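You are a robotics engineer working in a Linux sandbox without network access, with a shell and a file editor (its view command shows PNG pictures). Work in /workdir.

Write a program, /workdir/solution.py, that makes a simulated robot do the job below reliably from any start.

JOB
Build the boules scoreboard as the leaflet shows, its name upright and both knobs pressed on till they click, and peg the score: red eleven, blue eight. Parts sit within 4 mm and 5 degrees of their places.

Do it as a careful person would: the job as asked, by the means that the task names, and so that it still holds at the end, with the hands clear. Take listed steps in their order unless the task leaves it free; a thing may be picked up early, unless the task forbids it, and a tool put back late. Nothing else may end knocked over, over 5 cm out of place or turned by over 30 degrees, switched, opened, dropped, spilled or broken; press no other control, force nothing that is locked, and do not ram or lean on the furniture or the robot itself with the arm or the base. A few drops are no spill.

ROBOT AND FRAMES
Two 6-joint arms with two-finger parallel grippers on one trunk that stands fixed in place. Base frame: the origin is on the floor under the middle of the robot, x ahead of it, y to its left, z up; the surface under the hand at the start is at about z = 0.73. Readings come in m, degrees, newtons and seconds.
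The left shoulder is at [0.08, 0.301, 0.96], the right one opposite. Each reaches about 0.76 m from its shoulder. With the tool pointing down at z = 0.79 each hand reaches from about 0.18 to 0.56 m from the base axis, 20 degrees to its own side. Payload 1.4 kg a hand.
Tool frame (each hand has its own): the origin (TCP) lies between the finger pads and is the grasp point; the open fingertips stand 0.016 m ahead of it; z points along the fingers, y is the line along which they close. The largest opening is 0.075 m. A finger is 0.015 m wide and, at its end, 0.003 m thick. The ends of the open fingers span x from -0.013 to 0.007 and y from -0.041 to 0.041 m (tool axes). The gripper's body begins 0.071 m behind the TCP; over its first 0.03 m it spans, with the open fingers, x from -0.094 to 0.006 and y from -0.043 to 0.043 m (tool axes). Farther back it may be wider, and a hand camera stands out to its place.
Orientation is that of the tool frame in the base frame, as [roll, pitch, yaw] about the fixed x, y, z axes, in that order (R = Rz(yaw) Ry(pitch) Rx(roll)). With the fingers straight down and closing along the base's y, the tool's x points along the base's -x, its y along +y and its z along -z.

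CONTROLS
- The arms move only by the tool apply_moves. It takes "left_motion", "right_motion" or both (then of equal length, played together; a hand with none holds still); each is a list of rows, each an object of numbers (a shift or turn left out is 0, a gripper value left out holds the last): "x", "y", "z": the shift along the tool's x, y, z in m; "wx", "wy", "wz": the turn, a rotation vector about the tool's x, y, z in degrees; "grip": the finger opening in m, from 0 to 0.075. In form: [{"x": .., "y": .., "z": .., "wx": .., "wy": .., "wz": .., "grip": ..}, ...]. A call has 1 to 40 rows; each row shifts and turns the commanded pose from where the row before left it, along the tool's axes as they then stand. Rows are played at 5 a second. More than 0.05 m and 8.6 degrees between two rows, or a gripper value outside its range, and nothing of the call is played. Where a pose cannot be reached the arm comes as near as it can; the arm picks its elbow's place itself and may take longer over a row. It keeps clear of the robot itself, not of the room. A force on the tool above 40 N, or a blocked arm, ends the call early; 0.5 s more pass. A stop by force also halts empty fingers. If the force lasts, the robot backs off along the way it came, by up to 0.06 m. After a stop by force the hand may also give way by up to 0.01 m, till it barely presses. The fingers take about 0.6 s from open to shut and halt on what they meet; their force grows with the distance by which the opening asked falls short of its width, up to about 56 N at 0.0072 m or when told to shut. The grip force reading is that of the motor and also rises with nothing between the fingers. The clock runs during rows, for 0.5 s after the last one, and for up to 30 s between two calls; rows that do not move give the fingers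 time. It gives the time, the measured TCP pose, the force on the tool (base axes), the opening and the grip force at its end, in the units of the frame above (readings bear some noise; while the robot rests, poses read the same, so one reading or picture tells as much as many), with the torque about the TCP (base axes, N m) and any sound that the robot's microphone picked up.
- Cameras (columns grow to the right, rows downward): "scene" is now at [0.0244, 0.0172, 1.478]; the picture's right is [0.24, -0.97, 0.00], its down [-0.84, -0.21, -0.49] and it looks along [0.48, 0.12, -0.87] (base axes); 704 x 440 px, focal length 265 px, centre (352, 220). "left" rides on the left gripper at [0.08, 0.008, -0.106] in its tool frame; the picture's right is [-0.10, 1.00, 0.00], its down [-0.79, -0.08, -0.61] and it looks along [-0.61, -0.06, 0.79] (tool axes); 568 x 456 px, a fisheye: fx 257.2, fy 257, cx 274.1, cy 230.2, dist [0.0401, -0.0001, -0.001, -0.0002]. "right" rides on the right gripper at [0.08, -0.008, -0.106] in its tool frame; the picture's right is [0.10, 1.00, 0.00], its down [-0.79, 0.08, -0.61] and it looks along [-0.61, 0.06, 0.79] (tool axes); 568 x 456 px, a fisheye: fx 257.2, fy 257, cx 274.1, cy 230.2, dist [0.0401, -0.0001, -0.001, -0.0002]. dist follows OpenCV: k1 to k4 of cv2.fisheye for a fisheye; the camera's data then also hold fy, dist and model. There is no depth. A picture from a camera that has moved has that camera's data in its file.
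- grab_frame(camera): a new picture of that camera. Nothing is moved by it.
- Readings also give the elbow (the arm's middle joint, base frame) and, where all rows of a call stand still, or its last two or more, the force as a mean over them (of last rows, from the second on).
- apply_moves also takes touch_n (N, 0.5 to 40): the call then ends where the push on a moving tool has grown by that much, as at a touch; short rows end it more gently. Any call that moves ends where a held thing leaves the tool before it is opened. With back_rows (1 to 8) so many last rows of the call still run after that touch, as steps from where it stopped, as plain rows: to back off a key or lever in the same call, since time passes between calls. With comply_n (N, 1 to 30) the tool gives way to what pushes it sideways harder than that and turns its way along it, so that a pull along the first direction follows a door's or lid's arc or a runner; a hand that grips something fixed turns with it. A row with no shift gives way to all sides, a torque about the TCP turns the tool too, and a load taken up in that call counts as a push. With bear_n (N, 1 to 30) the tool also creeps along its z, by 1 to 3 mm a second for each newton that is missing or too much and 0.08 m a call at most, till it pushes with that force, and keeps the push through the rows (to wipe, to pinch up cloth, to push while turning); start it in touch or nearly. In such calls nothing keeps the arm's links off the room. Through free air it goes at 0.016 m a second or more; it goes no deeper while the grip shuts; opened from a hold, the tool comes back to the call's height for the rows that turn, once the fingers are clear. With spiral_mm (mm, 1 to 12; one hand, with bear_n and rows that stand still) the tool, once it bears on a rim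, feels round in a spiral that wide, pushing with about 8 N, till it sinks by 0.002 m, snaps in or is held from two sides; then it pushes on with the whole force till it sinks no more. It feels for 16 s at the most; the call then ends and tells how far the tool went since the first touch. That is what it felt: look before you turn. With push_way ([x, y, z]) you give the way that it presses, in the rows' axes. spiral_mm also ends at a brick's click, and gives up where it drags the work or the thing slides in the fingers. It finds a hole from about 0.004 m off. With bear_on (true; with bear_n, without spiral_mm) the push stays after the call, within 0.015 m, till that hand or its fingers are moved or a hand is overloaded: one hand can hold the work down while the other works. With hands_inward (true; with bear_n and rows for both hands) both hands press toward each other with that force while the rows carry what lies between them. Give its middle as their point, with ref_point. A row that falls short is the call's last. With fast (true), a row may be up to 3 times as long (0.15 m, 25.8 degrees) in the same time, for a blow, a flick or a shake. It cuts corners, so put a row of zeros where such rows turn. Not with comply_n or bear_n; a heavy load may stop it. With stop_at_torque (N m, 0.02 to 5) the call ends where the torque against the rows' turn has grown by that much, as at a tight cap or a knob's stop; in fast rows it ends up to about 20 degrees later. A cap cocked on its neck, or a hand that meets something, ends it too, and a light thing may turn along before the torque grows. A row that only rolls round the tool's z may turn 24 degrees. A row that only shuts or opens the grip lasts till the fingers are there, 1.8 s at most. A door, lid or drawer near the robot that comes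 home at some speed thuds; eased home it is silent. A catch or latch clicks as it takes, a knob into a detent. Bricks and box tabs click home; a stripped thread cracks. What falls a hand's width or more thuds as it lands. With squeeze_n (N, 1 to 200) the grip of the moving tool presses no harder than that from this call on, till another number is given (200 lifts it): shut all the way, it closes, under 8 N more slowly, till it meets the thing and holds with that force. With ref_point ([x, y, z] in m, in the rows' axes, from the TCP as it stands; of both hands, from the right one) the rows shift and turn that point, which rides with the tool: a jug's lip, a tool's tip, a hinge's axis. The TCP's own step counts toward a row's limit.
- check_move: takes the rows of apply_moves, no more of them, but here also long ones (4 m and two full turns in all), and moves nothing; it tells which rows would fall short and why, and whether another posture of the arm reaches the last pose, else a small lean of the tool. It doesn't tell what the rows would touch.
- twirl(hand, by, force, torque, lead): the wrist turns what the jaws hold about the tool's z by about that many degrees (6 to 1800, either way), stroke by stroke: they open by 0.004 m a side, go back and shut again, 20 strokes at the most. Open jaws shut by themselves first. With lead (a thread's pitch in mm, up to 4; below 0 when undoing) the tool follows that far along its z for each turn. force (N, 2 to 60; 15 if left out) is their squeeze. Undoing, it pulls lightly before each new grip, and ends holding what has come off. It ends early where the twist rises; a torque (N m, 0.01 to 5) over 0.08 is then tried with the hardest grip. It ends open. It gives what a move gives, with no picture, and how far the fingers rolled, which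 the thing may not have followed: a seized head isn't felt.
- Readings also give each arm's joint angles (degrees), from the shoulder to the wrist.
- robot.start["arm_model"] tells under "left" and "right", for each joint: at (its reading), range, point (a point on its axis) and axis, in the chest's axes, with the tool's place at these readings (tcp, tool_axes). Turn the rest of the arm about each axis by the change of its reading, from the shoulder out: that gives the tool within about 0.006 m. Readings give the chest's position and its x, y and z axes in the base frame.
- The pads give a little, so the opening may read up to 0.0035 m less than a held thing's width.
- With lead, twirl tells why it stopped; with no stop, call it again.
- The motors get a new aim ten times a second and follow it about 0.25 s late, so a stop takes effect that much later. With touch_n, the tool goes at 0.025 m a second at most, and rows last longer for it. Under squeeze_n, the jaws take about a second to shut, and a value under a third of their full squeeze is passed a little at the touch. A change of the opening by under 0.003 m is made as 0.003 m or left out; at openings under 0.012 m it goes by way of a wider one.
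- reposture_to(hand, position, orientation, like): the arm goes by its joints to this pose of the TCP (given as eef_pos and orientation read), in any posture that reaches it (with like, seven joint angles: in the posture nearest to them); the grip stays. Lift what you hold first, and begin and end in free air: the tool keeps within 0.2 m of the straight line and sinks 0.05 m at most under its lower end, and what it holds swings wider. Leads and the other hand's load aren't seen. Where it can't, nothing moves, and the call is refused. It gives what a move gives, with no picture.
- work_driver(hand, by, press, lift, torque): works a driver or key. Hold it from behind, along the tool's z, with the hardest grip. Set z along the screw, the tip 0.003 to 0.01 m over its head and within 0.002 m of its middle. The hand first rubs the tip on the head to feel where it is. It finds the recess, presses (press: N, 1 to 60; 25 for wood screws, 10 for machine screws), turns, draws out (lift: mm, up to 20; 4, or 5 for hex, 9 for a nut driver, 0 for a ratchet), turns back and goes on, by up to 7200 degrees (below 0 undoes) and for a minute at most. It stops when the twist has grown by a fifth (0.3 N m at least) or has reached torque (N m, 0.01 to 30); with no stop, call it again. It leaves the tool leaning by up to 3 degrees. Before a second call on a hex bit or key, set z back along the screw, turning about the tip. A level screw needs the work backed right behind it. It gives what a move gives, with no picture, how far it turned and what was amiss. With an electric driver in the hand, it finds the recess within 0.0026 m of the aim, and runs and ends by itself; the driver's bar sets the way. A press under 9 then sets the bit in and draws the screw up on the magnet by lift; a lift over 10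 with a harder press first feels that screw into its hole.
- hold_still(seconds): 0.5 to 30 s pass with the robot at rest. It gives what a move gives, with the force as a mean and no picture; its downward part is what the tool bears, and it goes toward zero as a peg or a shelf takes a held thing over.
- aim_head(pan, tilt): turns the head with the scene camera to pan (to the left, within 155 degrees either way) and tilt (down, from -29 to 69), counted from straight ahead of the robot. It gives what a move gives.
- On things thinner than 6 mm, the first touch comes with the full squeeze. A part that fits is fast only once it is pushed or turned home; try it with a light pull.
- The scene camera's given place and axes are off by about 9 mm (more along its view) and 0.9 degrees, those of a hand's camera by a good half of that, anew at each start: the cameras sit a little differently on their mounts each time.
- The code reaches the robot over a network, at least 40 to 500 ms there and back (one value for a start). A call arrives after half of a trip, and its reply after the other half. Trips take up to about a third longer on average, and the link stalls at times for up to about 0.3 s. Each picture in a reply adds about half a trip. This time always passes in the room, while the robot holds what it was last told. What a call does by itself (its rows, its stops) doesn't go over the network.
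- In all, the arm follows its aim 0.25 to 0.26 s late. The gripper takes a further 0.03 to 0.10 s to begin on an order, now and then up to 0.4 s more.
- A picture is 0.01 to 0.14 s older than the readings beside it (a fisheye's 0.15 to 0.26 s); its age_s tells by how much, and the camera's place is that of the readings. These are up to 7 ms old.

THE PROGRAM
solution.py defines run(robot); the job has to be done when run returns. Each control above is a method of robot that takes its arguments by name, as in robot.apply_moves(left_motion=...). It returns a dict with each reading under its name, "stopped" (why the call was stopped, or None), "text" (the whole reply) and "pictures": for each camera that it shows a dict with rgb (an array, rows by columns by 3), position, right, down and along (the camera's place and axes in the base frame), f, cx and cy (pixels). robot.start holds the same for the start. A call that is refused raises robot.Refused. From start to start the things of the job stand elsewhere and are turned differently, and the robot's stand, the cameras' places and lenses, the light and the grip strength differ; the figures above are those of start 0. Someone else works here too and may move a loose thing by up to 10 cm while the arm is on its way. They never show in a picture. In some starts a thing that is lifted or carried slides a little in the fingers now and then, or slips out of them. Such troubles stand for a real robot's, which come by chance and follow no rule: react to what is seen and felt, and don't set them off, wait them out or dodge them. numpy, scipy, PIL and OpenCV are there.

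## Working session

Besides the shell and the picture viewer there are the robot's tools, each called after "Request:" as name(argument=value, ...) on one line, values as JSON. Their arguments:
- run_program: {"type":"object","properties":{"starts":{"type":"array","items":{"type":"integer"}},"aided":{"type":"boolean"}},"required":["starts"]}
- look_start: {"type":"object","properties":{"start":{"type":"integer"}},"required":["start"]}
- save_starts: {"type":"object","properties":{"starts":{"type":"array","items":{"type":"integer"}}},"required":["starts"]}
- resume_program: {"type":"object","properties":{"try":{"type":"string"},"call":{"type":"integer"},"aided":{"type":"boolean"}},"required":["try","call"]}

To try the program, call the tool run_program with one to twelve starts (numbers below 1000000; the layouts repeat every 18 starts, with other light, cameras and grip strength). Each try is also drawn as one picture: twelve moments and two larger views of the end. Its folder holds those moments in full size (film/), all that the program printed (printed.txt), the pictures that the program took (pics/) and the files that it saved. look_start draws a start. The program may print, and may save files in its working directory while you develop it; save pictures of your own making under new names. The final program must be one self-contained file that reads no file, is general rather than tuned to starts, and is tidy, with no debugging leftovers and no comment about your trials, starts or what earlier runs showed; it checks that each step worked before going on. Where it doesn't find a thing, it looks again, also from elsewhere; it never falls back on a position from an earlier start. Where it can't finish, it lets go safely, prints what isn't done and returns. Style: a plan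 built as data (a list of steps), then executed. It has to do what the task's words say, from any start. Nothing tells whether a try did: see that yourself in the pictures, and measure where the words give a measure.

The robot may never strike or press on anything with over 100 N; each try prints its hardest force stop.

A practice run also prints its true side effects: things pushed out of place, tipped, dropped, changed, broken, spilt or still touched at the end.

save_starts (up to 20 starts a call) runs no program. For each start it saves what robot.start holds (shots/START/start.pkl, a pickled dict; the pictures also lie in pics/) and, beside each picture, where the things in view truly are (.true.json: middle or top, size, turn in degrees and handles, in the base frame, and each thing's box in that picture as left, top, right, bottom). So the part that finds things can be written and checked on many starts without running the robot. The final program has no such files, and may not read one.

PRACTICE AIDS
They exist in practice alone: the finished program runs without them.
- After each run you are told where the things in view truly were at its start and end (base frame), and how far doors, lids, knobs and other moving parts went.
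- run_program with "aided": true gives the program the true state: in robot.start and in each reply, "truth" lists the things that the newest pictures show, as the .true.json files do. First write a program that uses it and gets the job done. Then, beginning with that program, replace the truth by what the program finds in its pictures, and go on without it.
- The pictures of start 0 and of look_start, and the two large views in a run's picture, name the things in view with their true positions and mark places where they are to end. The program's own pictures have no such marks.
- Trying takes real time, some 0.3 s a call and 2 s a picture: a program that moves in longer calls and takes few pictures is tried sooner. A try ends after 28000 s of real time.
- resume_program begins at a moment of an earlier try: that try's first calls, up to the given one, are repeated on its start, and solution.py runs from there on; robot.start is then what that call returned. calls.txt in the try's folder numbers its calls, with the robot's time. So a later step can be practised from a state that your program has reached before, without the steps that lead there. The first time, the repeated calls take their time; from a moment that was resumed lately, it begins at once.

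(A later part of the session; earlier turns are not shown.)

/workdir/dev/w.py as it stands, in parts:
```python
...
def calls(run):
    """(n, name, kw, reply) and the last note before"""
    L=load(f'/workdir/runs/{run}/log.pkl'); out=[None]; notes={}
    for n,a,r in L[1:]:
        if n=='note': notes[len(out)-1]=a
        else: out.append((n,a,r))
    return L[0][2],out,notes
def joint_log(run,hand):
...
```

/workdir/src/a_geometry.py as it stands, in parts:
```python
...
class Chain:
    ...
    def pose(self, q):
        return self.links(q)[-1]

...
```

View /workdir/pics/a.png

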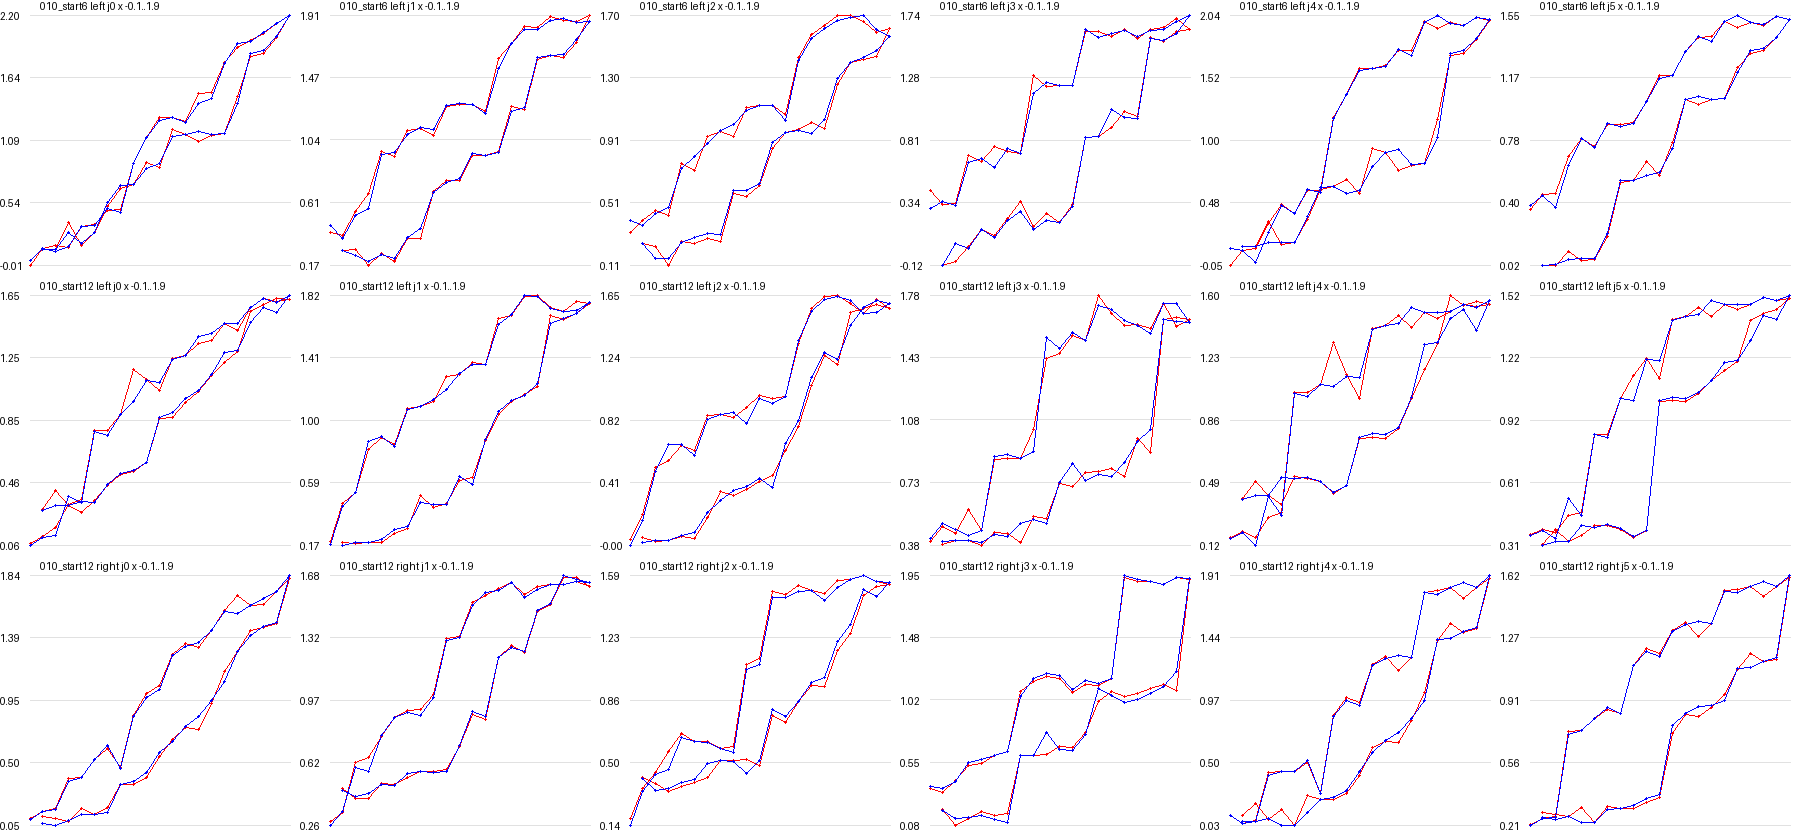

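```bash
cd /workdir/dev; python - <<'E'
from an2 import *
np.set_printoptions(precision=2,formatter={'float':lambda x:'%5.2f'%x})
for run,h in (('010_start6','left'),('010_start12','left'),('010_start12','right')):
    ch,J=joint_log(run,h); notes=calls(run)[2]; S=np.array([1,1,-1,-1,1,1.]); print(run,h)
    for tag in ('B2','B4','B8','B16','C1','C2'):
        ks=[k for k in J if k in notes and notes[k][0]==tag]
        L=np.array([(J[k+1]['order']-J[k+1]['q'])*S for k in ks]); L0=np.array([(J[k]['order']-J[k]['q'])*S for k in ks])
        E=np.array([(ch.pose(J[k+1]['q'])-ch.pose(J[k+1]['order']))[:3,3]*1e3 for k in ks])
        if tag[0]=='B':
            up=np.array([1,0,1,1,0,0],bool); print(tag,'up',L[up].mean(0),'dn',L[~up].mean(0),'sd',np.sqrt((L[up].var(0,ddof=1)+L[~up].var(0,ddof=1))/2),'mm',np.sqrt((E[up].var(0,ddof=1)+E[~up].var(0,ddof=1))/2),'late',np.abs(L-L0).max(1).max().round(2))
        else: print(tag,'mean',L.mean(0),'sd',L.std(0,ddof=1),'mm',E.std(0,ddof=1))
ch,J=joint_log('010_start12','right'); st,C,notes=calls('010_start12')
for k in list(range(8,26)): r=C[k][2]; print(k,r['right_eef_pos'],r['right_orientation'],r['right_joint angles'])
E
```

```text
010_start6 left
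B2 up [ 0.16  0.21  0.11  0.86  0.40  0.30] dn [-0.17 -0.41 -0.43 -0.46 -0.31 -0.26] sd [ 0.22  0.20  0.12  0.10  0.34  0.10] mm [ 0.85  0.60  0.61] late 0.23
B4 up [ 0.07  0.26  0.27  0.69  0.30  0.33] dn [-0.42 -0.42 -0.57 -0.41 -0.52 -0.47] sd [ 0.24  0.14  0.20  0.23  0.35  0.13] mm [ 0.80  0.63  0.56] late 0.19
B8 up [ 0.10  0.09  0.10  0.51  0.33  0.23] dn [-0.30 -0.44 -0.29 -0.63 -0.43 -0.41] sd [ 0.13  0.19  0.14  0.31  0.13  0.18] mm [ 1.12  0.43  1.96] late 0.18
B16 up [ 0.23  0.09  0.15  0.57  0.33  0.41] dn [-0.11 -0.36 -0.36 -0.21 -0.16 -0.33] sd [ 0.32  0.09  0.14  0.38  0.27  0.19] mm [ 1.17  1.23  1.36] late 0.13
C1 mean [-0.07 -0.05  0.00  0.02 -0.05 -0.08] sd [ 0.14  0.11  0.12  0.20  0.19  0.14] mm [ 0.68  0.67  0.39]
C2 mean [-0.04 -0.08 -0.02  0.03  0.19 -0.01] sd [ 0.15  0.17  0.15  0.17  0.20  0.08] mm [ 0.73  0.46  0.73]
010_start12 left
B2 up [ 0.12  0.18  0.31  0.45  0.18  0.16] dn [-0.29 -0.41 -0.24 -0.35 -0.49 -0.24] sd [ 0.16  0.23  0.23  0.24  0.20  0.15] mm [ 1.25  0.55  0.50] late 0.14
B4 up [ 0.22  0.29  0.26  0.78  0.40  0.44] dn [-0.28 -0.34 -0.28 -0.27 -0.39 -0.21] sd [ 0.25  0.05  0.16  0.25  0.30  0.20] mm [ 0.86  1.04  1.06] late 0.11
B8 up [ 0.18  0.15  0.34  0.63  0.25  0.38] dn [-0.22 -0.50 -0.29 -0.53 -0.39 -0.36] sd [ 0.07  0.11  0.14  0.19  0.11  0.03] mm [ 0.85  0.26  0.73] late 0.14
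B16 up [ 0.21  0.28  0.44  0.50  0.30  0.30] dn [-0.28 -0.34 -0.21 -0.38 -0.44 -0.27] sd [ 0.14  0.18  0.16  0.16  0.18  0.18] mm [ 0.73  0.56  1.13] late 0.04
C1 mean [-0.04 -0.15  0.03 -0.06 -0.11  0.04] sd [ 0.10  0.14  0.16  0.09  0.17  0.07] mm [ 0.69  0.43  0.57]
C2 mean [-0.10 -0.23  0.08 -0.15 -0.10  0.02] sd [ 0.11  0.09  0.11  0.12  0.17  0.10] mm [ 0.46  0.30  0.51]
010_start12 right
B2 up [ 0.22  0.26  0.22  0.76  0.35  0.35] dn [ 0.02 -0.24 -0.19 -0.50 -0.05 -0.36] sd [ 0.19  0.07  0.08  0.17  0.27  0.16] mm [ 0.59  0.61  0.57] late 0.14
B4 up [ 0.34  0.31  0.44  0.43  0.43  0.39] dn [-0.21 -0.39 -0.30 -0.40 -0.23 -0.27] sd [ 0.10  0.07  0.07  0.18  0.18  0.09] mm [ 0.51  0.22  0.55] late 0.13
B8 up [ 0.29  0.29  0.42  0.58  0.32  0.49] dn [-0.22 -0.40 -0.25 -0.47 -0.22 -0.27] sd [ 0.09  0.13  0.04  0.03  0.20  0.24] mm [ 0.31  0.39  0.70] late 0.15
B16 up [ 0.14  0.42  0.50  0.48  0.17  0.39] dn [-0.09 -0.35 -0.17 -0.49 -0.09 -0.25] sd [ 0.27  0.14  0.32  0.22  0.36  0.18] mm [ 1.08  0.75  1.26] late 0.14
C1 mean [ 0.07 -0.02  0.15 -0.06  0.17  0.04] sd [ 0.13  0.15  0.10  0.13  0.13  0.12] mm [ 0.59  0.51  0.62]
C2 mean [ 0.13  0.08  0.29 -0.24  0.23  0.13] sd [ 0.07  0.04  0.12  0.15  0.19  0.10] mm [ 0.23  0.52  0.62]
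8 [0.3984, -0.395, 0.9661] [-179.7, 54.0, 165.3] [-15.9, -17.6, 0.0, 137.2, 6.4, 89.4, -0.7]
9 [0.3979, -0.395, 0.9658] [-179.6, 53.9, 165.3] [-15.9, -17.6, 0.0, 137.2, 6.5, 89.4, -0.7]
10 [0.3979, -0.3949, 0.9656] [-179.7, 53.9, 165.3] [-15.9, -17.6, 0.0, 137.2, 6.5, 89.4, -0.7]
11 [0.3979, -0.3948, 0.9656] [-179.7, 53.9, 165.3] [-15.9, -17.6, 0.0, 137.2, 6.5, 89.4, -0.7]
12 [0.398, -0.3948, 0.9656] [-179.7, 53.9, 165.3] [-15.9, -17.6, 0.0, 137.2, 6.5, 89.4, -0.7]
13 [0.3983, -0.3945, 0.9655] [-179.7, 53.9, 165.3] [-15.8, -17.6, 0.0, 137.2, 6.5, 89.4, -0.7]
14 [0.3983, -0.3945, 0.9656] [-179.7, 53.9, 165.4] [-15.8, -17.6, 0.0, 137.2, 6.5, 89.4, -0.7]
15 [0.3983, -0.3945, 0.9656] [-179.7, 53.9, 165.4] [-15.8, -17.6, 0.0, 137.2, 6.5, 89.4, -0.7]
16 [0.3983, -0.3945, 0.9657] [-179.7, 53.9, 165.4] [-15.8, -17.6, 0.0, 137.2, 6.5, 89.4, -0.7]
17 [0.3984, -0.3948, 0.9656] [-179.6, 53.9, 165.3] [-15.8, -17.5, 0.0, 137.2, 6.5, 89.4, -0.7]
18 [0.3986, -0.3947, 0.9659] [-179.7, 53.9, 165.3] [-15.8, -17.5, 0.0, 137.1, 6.5, 89.4, -0.7]
19 [0.4004, -0.3942, 0.9674] [-179.6, 54.4, 165.5] [-15.6, -17.5, 0.0, 137.1, 6.0, 89.5, -0.6]
20 [0.4004, -0.3942, 0.9674] [-179.6, 54.4, 165.5] [-15.6, -17.5, 0.0, 137.1, 6.0, 89.5, -0.6]
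21 [0.4004, -0.3942, 0.9674] [-179.6, 54.4, 165.5] [-15.6, -17.5, 0.0, 137.1, 6.0, 89.5, -0.6]
22 [0.4004, -0.3941, 0.9674] [-179.6, 54.4, 165.5] [-15.6, -17.5, 0.0, 137.1, 6.0, 89.5, -0.6]
23 [0.4005, -0.394, 0.9674] [-179.6, 54.4, 165.5] [-15.6, -17.5, 0.0, 137.1, 6.0, 89.5, -0.6]
24 [0.4007, -0.3939, 0.9674] [-179.6, 54.5, 165.5] [-15.5, -17.5, 0.0, 137.1, 6.0, 89.5, -0.6]
25 [0.4007, -0.3935, 0.9666] [-179.5, 54.3, 165.6] [-15.4, -17.3, 0.0, 137.1, 6.0, 89.7, -0.6]
```

```bash
cd /workdir; ls; wc -l src/* dev/*; cat src/a_geometry.py
```

```text
dev
pics
runs
shots
solution.py
src
start0
survey
     211 src/a_geometry.py
     286 src/b_shapes.py
     100 src/c_picture.py
     247 src/d_world.py
     303 src/e_arms.py
     168 src/f_paths.py
     224 src/g_grips.py
     173 src/h_job.py
      16 dev/C004.pkl
      21 dev/an2.py
      60 dev/ba.py
      21 dev/ba004.pkl
       4 dev/build.sh
      36 dev/cam.py
      11 dev/dv.py
      28 dev/dv2.py
      52 dev/ex1.py
      35 dev/ex2.py
      45 dev/exlib.py
      57 dev/fake.py
      13 dev/fing.pkl
      75 dev/fing.py
      19 dev/k.py
      99 dev/kin.py
      29 dev/lib.py
      25 dev/logwrap.py
      20 dev/mont.py
      93 dev/off.py
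      22 dev/selfmap.py
     128 dev/shape.py
      12 dev/site_t.py
      24 dev/sm.py
      19 dev/sm2.py
      17 dev/src_t.py
   26915 dev/stat.pkl
      68 dev/survey.py
      19 dev/t.py
      16 dev/t1.py
      17 dev/t10.py
      16 dev/t11.py
      26 dev/t12.py
      10 dev/t13.py
       9 dev/t2.py
      15 dev/t3.py
      14 dev/t4.py
      12 dev/t5.py
      17 dev/t6.py
      13 dev/t7.py
      30 dev/t8.py
      23 dev/t9.py
       3 dev/tr
     106 dev/trace.py
      71 dev/w.py
      60 dev/w0.py
       6 dev/x1.py
      21 dev/x2.py
   30180 total
"""Builds the boules scoreboard from its leaflet and pegs the score.

Every part has a small model. One filter fits the models' edges to the pictures of all three
cameras, and so learns where the parts are and how far the arms are from their readings. Grips and
paths are searched for in that picture of the table. The job is a list of steps; each is looked at
after it was done, and is done again where it didn't work.
"""
import itertools
import math
from dataclasses import dataclass

import cv2
import numpy as np
from scipy.spatial import ConvexHull
from scipy.spatial.transform import Rotation

SCORE = {"red": 11, "blue": 8}
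TABLE = 0.73
HANDS = ("left", "right")
X, Y, Z = np.eye(3)


class Trouble(Exception):
    """A step didn't work this time."""


class NoWay(Trouble):
    """No clear way was found, and nothing has moved."""


# ---------------------------------------------------------------- geometry (metres and degrees)

def norm(v, **options):
    return np.linalg.norm(v, **options)


def unit(v):
    v = np.asarray(v, float)
    return v / np.maximum(norm(v, axis=-1, keepdims=True), 1e-12)


def shift(x=0.0, y=0.0, z=0.0):
    """A pose, or an array of poses, that only shifts."""
    x, y, z = np.broadcast_arrays(x, y, z)
    T = np.tile(np.eye(4), x.shape + (1, 1))
    T[..., 0, 3], T[..., 1, 3], T[..., 2, 3] = x, y, z
    return T


def move(v):
    return shift(*np.moveaxis(np.asarray(v, float), -1, 0))


def turn(axis, degrees):
    """A pose, or an array of poses, that only turns about a unit axis."""
    a = np.radians(degrees)[..., None, None]
    K = np.zeros((4, 4))
    K[:3, :3] = np.cross(np.eye(3), axis)
    return np.eye(4) + np.sin(a) * K + (1 - np.cos(a)) * (K @ K)


def twist(v):
    """The pose of a shift and a rotation vector in radians."""
    T = move(v[:3])
    T[:3, :3] = cv2.Rodrigues(np.array(v[3:], float))[0]
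    return T


def untwist(T):
    return np.r_[T[:3, 3], Rotation.from_matrix(T[:3, :3]).as_rotvec()]


def frame(axes, origin=(0, 0, 0)):
    T = move(origin)
    T[:3, :3] = Rotation.from_matrix(np.array(axes, float).T).as_matrix()
    return T


def inv(T):
    out = np.array(T)
    out[..., :3, :3] = np.swapaxes(T[..., :3, :3], -1, -2)
    out[..., :3, 3] = -(out[..., :3, :3] @ T[..., :3, 3:])[..., 0]
    return out


def apply(T, points):
    """Points moved by a pose; an array of poses gives an array of results."""
    points = np.asarray(points, float)
    origin = T[..., :3, 3] if points.ndim == 1 else T[..., None, :3, 3]
    return points @ np.swapaxes(T[..., :3, :3], -1, -2) + origin


def between(A, B, shares):
    """Poses on the straight way from one to another."""
    step = untwist(inv(A) @ B)
    return np.array([A @ twist(step * share) for share in shares])


def apart(A, B):
    """The distance and the angle between poses."""
    trace = (A[..., :3, :3] * B[..., :3, :3]).sum((-1, -2))
    return norm(A[..., :3, 3] - B[..., :3, 3], axis=-1), np.degrees(np.arccos(np.clip((trace - 1) / 2, -1, 1)))


def angle(u, v):
    return np.degrees(np.arccos(np.clip((unit(u) * unit(v)).sum(-1), -1, 1)))


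def heading(v):
    return np.degrees(np.arctan2(v[..., 1], v[..., 0]))


def wrap(degrees):
    return (degrees + 180) % 360 - 180


def grid(*values):
    """All combinations of the values, as one array for each."""
    return [g.ravel() for g in np.meshgrid(*[np.asarray(v, float) for v in values], indexing="ij")]


def span(reach, step):
    n = int(reach / step + 0.5)
    return np.arange(-n, n + 1) * step


def circle(axis, count):
    u = unit(np.cross(axis, X if abs(axis[0]) < 0.8 else Y))
    a = np.arange(count)[:, None] * (2 * np.pi / count) + 0.1
    return np.cos(a) * u + np.sin(a) * np.cross(axis, u)


def corners(low, high):
    return np.array(list(itertools.product(*zip(low, high))), float)


DOWN = np.diag([-1.0, 1.0, -1.0, 1.0])


def hand_axes(yaw=0.0, lean=0.0, roll=0.0):
    """Fingers down, then leant forward, headed along yaw and rolled about themselves."""
    return turn(Z, yaw) @ turn(Y, -np.asarray(lean)) @ DOWN @ turn(Z, roll)


class Chain:
    """An arm's joints in closed form: a yaw, three pitches, a side bend and a roll."""
    JOINTS = [0, 1, 3, 4, 5, 6]
    LEVEL = np.array([0.0, 0.0, 90.0, 0.0, 90.0, 0.0])
    AHEAD = frame([-Z, Y, X])

    def __init__(self, start, hand):
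        model = start["arm_model"][hand]
        self.low, self.high = np.array(model["range"])[self.JOINTS].T
        chest = frame(start["chest axes"], start["chest position"])
        T, points = chest, []
        for joint, level in zip(self.JOINTS, self.LEVEL):
            point = np.array(model["point"][joint])
            points.append(apply(T, point))
            T = T @ move(point) @ turn(unit(model["axis"][joint]), level - model["at"][joint]) @ move(-point)
        wrist = np.array([points[4][0], points[0][1], points[5][2]])
        self.side = math.copysign(1, model["axis"][0][2])
        self.base = np.array([points[0][0], points[0][1], points[1][2]])
        self.stub = points[1][0] - points[0][0]
        self.upper = points[2][2] - points[1][2]
        self.fore = norm(points[3] - points[2])
        self.crook = math.degrees(math.asin((points[3][2] - points[2][2]) / self.fore))
        self.neck = wrist[0] - points[3][0]
        self.tool = self.AHEAD[:3, :3].T @ (apply(T, model["tcp"]) - wrist)

    def links(self, q):
        """Frames at the shoulder, elbow, forearm's end and wrist, and the tool's pose."""
        q = np.moveaxis(np.asarray(q, float) - self.LEVEL, -1, 0)
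        shoulder = move(self.base) @ turn(Z, self.side * q[0]) @ shift(self.stub) @ turn(Y, q[1])
        elbow = shoulder @ shift(z=self.upper) @ turn(Y, q[2] - self.crook)
        end = elbow @ shift(self.fore) @ turn(Y, q[3] + self.crook)
        wrist = end @ shift(self.neck) @ turn(Z, -self.side * q[4])
        return shoulder, elbow, end, wrist, wrist @ turn(X, self.side * q[5]) @ self.AHEAD @ move(self.tool)

    def pose(self, q):
        return self.links(q)[-1]

    def jacobian(self, q):
        """The tool's shift and turn (radians) for one degree at each joint."""
        shoulder, elbow, end, wrist, tool = self.links(q)
        axes = np.array([self.side * Z, shoulder[:3, 1], elbow[:3, 1], end[:3, 1],
                         -self.side * wrist[:3, 2], self.side * wrist[:3, 0]])
        points = np.array([self.base] + [T[:3, 3] for T in (shoulder, elbow, end, wrist, wrist)])
        return np.radians(np.vstack([np.cross(axes, tool[:3, 3] - points).T, axes.T]))

    def angles(self, T):
        """Joint angles for poses of the tool; the elbow is far out of its range where the arm is too short."""
        wrist = apply(T, -self.tool) - self.base
        yaw = heading(wrist)
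        M = turn(Z, -yaw) @ T @ inv(self.AHEAD)
        pitch = np.arctan2(-M[..., 2, 0], M[..., 0, 0])
        bend = np.degrees(np.arcsin(np.clip(M[..., 1, 0], -1, 1)))
        roll = np.degrees(np.arctan2(-M[..., 1, 2], M[..., 1, 1]))
        out = np.hypot(wrist[..., 0], wrist[..., 1]) - self.stub - self.neck * np.cos(pitch)
        up = wrist[..., 2] + self.neck * np.sin(pitch)
        c = (out ** 2 + up ** 2 - self.upper ** 2 - self.fore ** 2) / (2 * self.upper * self.fore)
        fold = np.arccos(np.clip(c, -1, 1))
        shoulder = np.degrees(np.arctan2(out, up) - np.arctan2(self.fore * np.sin(fold), self.upper + self.fore * np.cos(fold)))
        elbow = np.degrees(fold) + self.crook
        return np.stack([self.side * yaw, shoulder, np.where(c < 1, elbow, -300 * c),
                         wrap(np.degrees(pitch) - shoulder - elbow + 90), 90 - self.side * bend, self.side * roll], -1)

    def slack(self, q):
        """Degrees to the nearest joint limit; a stretched elbow and a hard side bend count as limits."""
        low = np.maximum(self.low, [-110, -60, self.crook + 12, -90, 12, -180])
        high = np.minimum(self.high, [110, 110, 180, 90, 168, 180])
        return np.minimum(q - low, high - q).min(-1)
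```

```bash
cd /workdir; cat src/b_shapes.py
```

```text
# ---------------------------------------------------------------- the parts' models (millimetres)

MM = 0.001
CUES = ("crease", "hole", "dark", "steel", "white", "wood", "red", "blue", "yellow", "orange", "brown")


class Shape:
    """A thing's looks and bulk: edges to find in pictures, and convex solids. Built in millimetres."""

    def __init__(self):
        self.solids, self.blocks, self.rods, self.balls = [], [], [], []
        self.edges = np.zeros((0, 17))

    def solid(self, vertices):
        vertices = np.asarray(vertices, float) * MM
        planes = ConvexHull(vertices).equations
        self.solids.append(planes[np.unique(planes.round(5), axis=0, return_index=True)[1]])
        self.blocks.append((vertices.min(0), vertices.max(0)))
        return self

    @property
    def middle(self):
        return np.mean(self.blocks[0], axis=0)

    def spheres(self):
        """Centres and radii of spheres that fill the blocks."""
        rows = []
        for low, high in self.blocks:
            radius = (high - low).min() / 2
            counts = np.ceil((high - low - 2 * radius) / max(1.6 * radius, 0.012) - 1e-6).astype(int) + 1
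            centres = grid(*[np.linspace(a + radius, b - radius, n) for a, b, n in zip(low, high, counts)])
            rows.append(np.column_stack(centres + [np.full(counts.prod(), radius)]))
        return np.vstack(rows)

    def _edge(self, points, along, out, face, other, cue):
        columns = [np.broadcast_to(np.asarray(v, float), points.shape) for v in (along, out, face, other)]
        labels = np.tile([CUES.index(cue), norm(points[1] - points[0]) * MM], (len(points), 1))
        self.edges = np.vstack([self.edges, np.hstack([points * MM, labels] + columns)])

    def line(self, a, b, out, face, other, cue, gap=4):
        """A straight edge between two faces; out points away from the stuff that cue names."""
        a, b = np.asarray(a, float), np.asarray(b, float)
        points = np.linspace(a, b, max(3, round(norm(b - a) / gap)) + 2)[1:-1]
        self._edge(points, unit(b - a), out, face, other, cue)
        return self

    def box(self, low, high, cue=None, skip=()):
        """skip names the faces, like "-z", whose edges don't show."""
        ends = np.array([low, high], float)
        for u, i, j in itertools.product(range(3), (0, 1), (0, 1)):
            v = (u + 1) % 3
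            if cue and "-+"[i] + "xyz"[u] not in skip and "-+"[j] + "xyz"[v] not in skip:
                a, b = ends.copy()
                a[u] = b[u] = ends[i, u]
                a[v] = b[v] = ends[j, v]
                one, two = np.eye(3)[u] * (2 * i - 1), np.eye(3)[v] * (2 * j - 1)
                self.line(a, b, one + two, one, two, cue)
        return self.solid(corners(low, high))

    def patch(self, centre, u, v, cue, gap=2):
        """A rectangle with the half sides u and v, in the face that looks along u x v."""
        face = unit(np.cross(u, v))
        for out, along in ((u, v), (-u, v), (v, u), (-v, u)):
            self.line(centre + out - along, centre + out + along, out, face, face, cue, gap)
        return self

    def hole(self, centre, face, radius, count):
        rim = circle(face, count)
        self._edge(centre + radius * rim, np.cross(face, rim), rim, face, face, "hole")
        return self

    def rod(self, x, y, low, high, radius, cue, rims=()):
        """An upright cylinder; rims lists the ends (-1, 1) that show."""
        self.rods.append((np.array([x, y, low]) * MM, np.array([x, y, high]) * MM, radius * MM, CUES.index(cue)))
        ring = circle(Z, 24)
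        for end in rims:
            centre = np.array([x, y, high if end > 0 else low])
            self._edge(centre + radius * ring, np.cross(Z, ring), ring + end * Z, end * Z, ring, cue)
        return self.solid(np.vstack([radius * circle(Z, 12) + (x, y, z) for z in (low, high)]))

    def ball(self, z, radius, cue):
        self.balls.append((z * MM * Z, radius * MM, CUES.index(cue)))
        return self.solid(np.vstack([radius * (math.cos(a) * circle(Z, 8) + math.sin(a) * Z) + z * Z
                                     for a in (-1.3, -0.65, 0, 0.65, 1.3)]))

    def outline(self, eye):
        """The edge points that face an eye, as rows of place, cue, spacing, direction and outward way."""
        E = self.edges.copy()
        view = unit(eye - E[:, :3])
        facing = np.sort([(view * E[:, 11:14]).sum(1), (view * E[:, 14:17]).sum(1)], axis=0)
        flat = (E[:, 11:14] * E[:, 14:17]).sum(1) > 0.99
        E[(facing[0] > 0) & ~flat, 3] = CUES.index("crease")
        rows = [E[np.where(flat | (facing[0] > 0), facing[0] > 0.15, facing[1] > 0), :11]]
        for a, b, radius, cue in self.rods:
            off = (eye - a) * (1, 1, 0)
            c = min(radius / max(norm(off), 1e-6), 1.0)
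            line = np.linspace(a, b, max(3, round(norm(b - a) / 0.002)) + 2)[1:-1]
            for side in (-1, 1) if c < 0.9 else ():
                out = c * unit(off) + side * math.sqrt(1 - c * c) * np.cross(Z, unit(off))
                rows.append(np.hstack([line + radius * out, np.tile(np.r_[cue, 0.002, Z, out], (len(line), 1))]))
        for centre, radius, cue in self.balls:
            view, c = unit(eye - centre), min(radius / norm(eye - centre), 0.99)
            ring = circle(view, 48)
            out = c * view + math.sqrt(1 - c * c) * ring
            rows.append(np.hstack([centre + radius * out, np.tile([cue, radius / 8], (48, 1)), np.cross(view, ring), out]))
        return np.vstack(rows)

    def hides(self, eye, points, grow):
        """Which points lie in or behind the solids, grown by so much, as seen from the eye."""
        hidden = np.zeros(len(points), bool)
        for planes in self.solids:
            start = planes[:, :3] @ eye + planes[:, 3] - grow
            if start.max() > 0:
                slope = (points - eye) @ planes[:, :3].T + 1e-12
                t = -start / slope
                hidden |= np.where(slope < 0, t, 0).max(1) < np.where(slope >= 0, t, 1).min(1).clip(0, 1)
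        return hidden


FOOT_TOP, POST_HEIGHT, BAR_HEIGHT, TENON = 25.6, 165.0, 24.0, 18.0
SIDE = {"red": -1, "blue": 1}
CHALK_HOLE, RING = (25.0, -26.0), (-25.0, -26.0)


def mortise(colour):
    return np.array([65.0 * SIDE[colour], 22.0, FOOT_TOP])


def score_hole(points):
    """Even scores run up a post's left side and odd ones up its right."""
    return np.array([10.0 if points % 2 else -10.0, -9.0, 16.0 + 21.0 * (points // 2)])


def foot_shape():
    """It stands on z = 0 with its front to -y; so do the other parts."""
    shape = Shape().box((-110, -52, 0), (110, 52, FOOT_TOP), "wood")
    for colour in SIDE:
        shape.patch(mortise(colour), 16.5 * X, 6.3 * Y, "hole")
    return shape.hole(np.r_[CHALK_HOLE, FOOT_TOP], Z, 6.4, 20).rod(*RING, FOOT_TOP, 31, 15, "crease", (1,))


def post_shape(colour):
    left, right = sorted((20 * SIDE[colour], -26 * SIDE[colour]))
    shape = Shape().box((left, -9, 0), (right, 9, POST_HEIGHT), colour)
    for points in range(14):
        shape.hole(score_hole(points), -Y, 2.7, 8)
    return shape.box((-16, -6, -TENON), (16, 6, 0), "wood", ("+z",)).rod(0, 0, POST_HEIGHT, POST_HEIGHT + 34, 4, "wood")


def bar_shape():
    shape = Shape().box((-95, -12, 0), (95, 12, BAR_HEIGHT), "wood")
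    for x in (-65, 65):
        shape.hole(np.array([x, 0, BAR_HEIGHT]), Z, 4.4, 16).hole(x * X, -Z, 4.4, 16)
    return shape


def leaflet_shape():
    """A panel that leans back from its lower edge; its brown plan view stands out."""
    up = np.array([0, math.sin(math.radians(28)), math.cos(math.radians(28))])
    plan = 101.5 * X + 50 * up
    shape = Shape().patch(153 * up, 210 * X, 149 * up, "white", 12).patch(plan, 72.5 * X, 34 * up, "wood", 4)
    shape.solid([plan + x * X + h * up + y * Y for x in (-72.5, 72.5) for h in (-34, 34) for y in (0, 5)])
    for k in range(8):
        shape.solid([x * X + (37.7 * k + h) * up + y * Y for x in (-210, 210) for h in (0, 37.7) for y in (0, 170 - 22 * k)])
    return shape


@dataclass
class Grip:
    pose: np.ndarray         # the tool's, in the thing's frame
    width: float
    cost: float


def pinches(width, points, closing, ahead, tilts, pads, cost):
    """Grips that close along an axis, tilted about it from ahead, with a point at a place (x, z) on the pads."""
    grips = []
    for point, tilt, (x, z), side in itertools.product(points, tilts, pads, (1, -1)):
        way = turn(closing, tilt)[:3, :3] @ ahead
        pose = frame([np.cross(side * closing, way), side * closing, way], np.array(point) * MM) @ shift(-x * MM, 0, -z * MM)
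        grips.append(Grip(pose, width * MM, cost(point, tilt) + 0.1 * (z - pads[0][1])))
    return grips


def resting(shape, *turns):
    """The shape, turned in these ways, with its middle over the origin and its lowest point on z = 0."""
    poses = []
    for T in turns:
        T = T @ move(-shape.middle)
        lowest = min(apply(T, corners(*block))[:, 2].min() for block in shape.blocks)
        poses.append(shift(z=-lowest) @ T)
    return poses


@dataclass(eq=False)
class Kind:
    """What is known of a kind of thing beforehand."""
    shape: Shape
    cue: str                 # the stuff that it is sought by
    rests: list              # how it can lie on the table, the usual way first
    twins: np.ndarray        # turns that leave it the same
    grips: list = ()
    squeeze: float = 50.0
    spare: float = 0.008     # between it and each open finger


SAME, HALVES, ROUND = turn(Z, [0]), turn(Z, [0, 180]), turn(Z, np.arange(0, 360, 15))
UPRIGHT, LYING = np.eye(4), turn(X, -90)


def make_kinds():
    foot, bar, holder = foot_shape(), bar_shape(), Shape().box((-110, -25, 0), (110, 25, 22), "brown")
    slate, leaflet = Shape().box((-43.5, -3, 0), (43.5, 3, 160), "dark"), leaflet_shape()
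    jack, chalk = Shape().ball(0, 15, "orange"), Shape().rod(0, 0, 0, 60, 6, "white", (-1, 1))
    knob = Shape().ball(19, 15, "steel").rod(0, 0, 0, 10, 12.5, "steel", (-1,))
    peg = Shape().rod(0, 0, -17.5, 0, 7.1, "yellow", (-1, 1)).rod(0, 0, 0, 16, 2.5, "wood", (1,))
    walls = [pinches(2 * half, [(x, y, FOOT_TOP) for x in (-65, 65)], Y, -Z, span(30, 5), [(-4, 1)], lambda p, t: abs(t) / 12)
             for y, half in ((40.1, 11.9), (-18.1, 33.9))]
    kinds = {
        "foot": Kind(foot, "wood", resting(foot, UPRIGHT), SAME, walls[0] + walls[1], 200, 0.0035),
        "bar": Kind(bar, "wood", resting(bar, UPRIGHT, LYING), HALVES,
                    pinches(24, [(x, 0, 12) for x in span(30, 15)], Y, -Z, span(60, 10), [(0, 4), (0, 8)], lambda p, t: abs(p[0]) / 30)),
        "holder": Kind(holder, "brown", resting(holder, UPRIGHT), SAME),
        "leaflet": Kind(leaflet, "wood", resting(leaflet, UPRIGHT), SAME),
        "slate": Kind(slate, "dark", resting(slate, LYING), HALVES,
                      pinches(6, [(x, 0, z) for x in span(24, 12) for z in (146, 153)], Y, -Z, span(80, 5), [(0, 3)],
                              lambda p, t: abs(p[0]) / 30 + (p[2] - 146) / 20), 40),
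        "jack": Kind(jack, "orange", resting(jack, UPRIGHT), (ROUND[:, None] @ turn(X, span(60, 15))).reshape(-1, 4, 4),
                     pinches(30, [(0, 0, 0)], X, -Z, [0], [(0, 4), (0, 8)], lambda p, t: 0), 25),
        "chalk": Kind(chalk, "white", resting(chalk, LYING, UPRIGHT), ROUND,
                      pinches(12, [(0, 0, 44), (0, 0, 52)], X, -Z, np.arange(0, 121, 10), [(0, 4), (0, 9)],
                              lambda p, t: (p[2] - 44) / 20), 12),
        "knob": Kind(knob, "steel", resting(knob, UPRIGHT, turn(X, -82)), ROUND,
                     pinches(30, [(0, 0, 19)], X, -Z, np.arange(0, 101, 10), [(-1, 2), (0, 6)], lambda p, t: t / 60)),
        "peg": Kind(peg, "yellow", resting(peg, LYING), ROUND,
                    pinches(14, [(0, 0, -12), (0, 0, -9)], X, Z, np.arange(40, 131, 5), [(1, 9), (2, 11)], lambda p, t: t / 60)
                    + pinches(33.5, [(0, 0, -0.75)], Z, Y, span(40, 10), [(1, 8)], lambda p, t: 2), 40),
    }
    for colour in SIDE:
        post = post_shape(colour)
        kinds[colour] = Kind(post, colour, resting(post, *(LYING @ turn(Z, [0, 180, 90, -90]))), SAME,
                             pinches(46, [(-3 * SIDE[colour], 0, z) for z in range(30, 141, 15)], X, Y, np.arange(-70, 41, 5),
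                                     [(0, 4), (0, 8)], lambda p, t: abs(p[2] - 70) / 60))
    return kinds


KINDS = make_kinds()
PARTS = {"foot": "foot", "red post": "red", "blue post": "blue", "holder": "holder", "name bar": "bar", "slate": "slate",
         "leaflet": "leaflet", "jack": "jack", "chalk": "chalk", "first knob": "knob", "second knob": "knob",
         "first peg": "peg", "second peg": "peg"}
IN_HOLDER = {"slate": (-55, 0, 6), "chalk": (32, 0, 6), "jack": (86, 0, 37)}


# ---------------------------------------------------------------- the robot's model

OPEN = 0.075
CAMERA_MOUNTS = {"left": twist(np.r_[0.0795, 0.0078, -0.1068, np.radians([-28.5, -31.4, 91.7])]),
                 "right": twist(np.r_[0.0795, -0.0076, -0.1059, np.radians([-30.6, -27.75, 81.05])])}
JAW_OUTLINE = [
    [(-42.7, -37.5, -39.1), (-16.3, -37.5, -0.8), (-3.7, -37.5, 13.2), (5.6, -37.5, 13.4)],
    [(7.2, -39.6, 13.5), (8, -44.2, -14.3), (7.9, -61.8, -55.9), (7.2, -62.5, -63.5), (-21.4, -63, -63.3)],
    [(7.2, 37.5, 14.1), (-3.9, 37.5, 13.9), (-16.7, 37.5, 0.6), (-28, 37.5, -17.3)],
    [(-25.3, 59.4, -70.5), (6.2, 61.2, -69.1), (4.7, 62.2, -51.8), (7.2, 59.6, -49.1), (7.4, 44.5, -13.8), (7.3, 39.9, 12.3)],
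    [(7.4, 26.4, -65.2), (8.2, 5, -65.7)],
    [(-41, -30.2, -98.6), (-39.3, -29.1, -89.2)],
    [(-31.7, 27.3, -91.2), (-30.9, 27.7, -99.4)],
]
FINGER_PROFILE = [(12, -6, 4), (5, -13, 5), (-4, -20, 7), (-15, -27, 10), (-29, -37, 16), (-45, -48, 22), (-61, -62, 26)]
PALM = Shape().box((-94, -43, -105), (8, 43, -64)).rod(-44, 0, -215, -105, 31, "dark").box((-14, -22, -135), (101, 22, -110))
FINGERS = {side: Shape().solid([(x, side * y, z) for z, far, thick in FINGER_PROFILE + [(14, -4, 3), (-70, -62, 25)]
                                for x, y in ((far, 0), (8, 0), (8, thick - 1), (0.4 * far, thick - 1))]) for side in (-1, 1)}
TRUNK = Shape().box((-70, -450, 815), (165, 450, 892)).box((-60, -45, 892), (40, 45, 1330))
LIMB, WRIST = Shape().box((-20, -42, -42), (280, 42, 42)), Shape().box((-30, -35, -35), (100, 35, 95))


def jaw_shape(hand):
    """The open jaws' outline as their own camera sees it; the right hand mirrors the left."""
    shape, mirror = Shape(), 1 if hand == "left" else -1
    for line in JAW_OUTLINE:
        line = np.array(line) * (1, mirror, 1)
        for a, b in zip(line, line[1:]):
            view = unit(CAMERA_MOUNTS[hand][:3, 3] / MM - a)
            shape.line(a, b, mirror * np.cross(b - a, view), view, view, "dark", 2.5)
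    return shape
```

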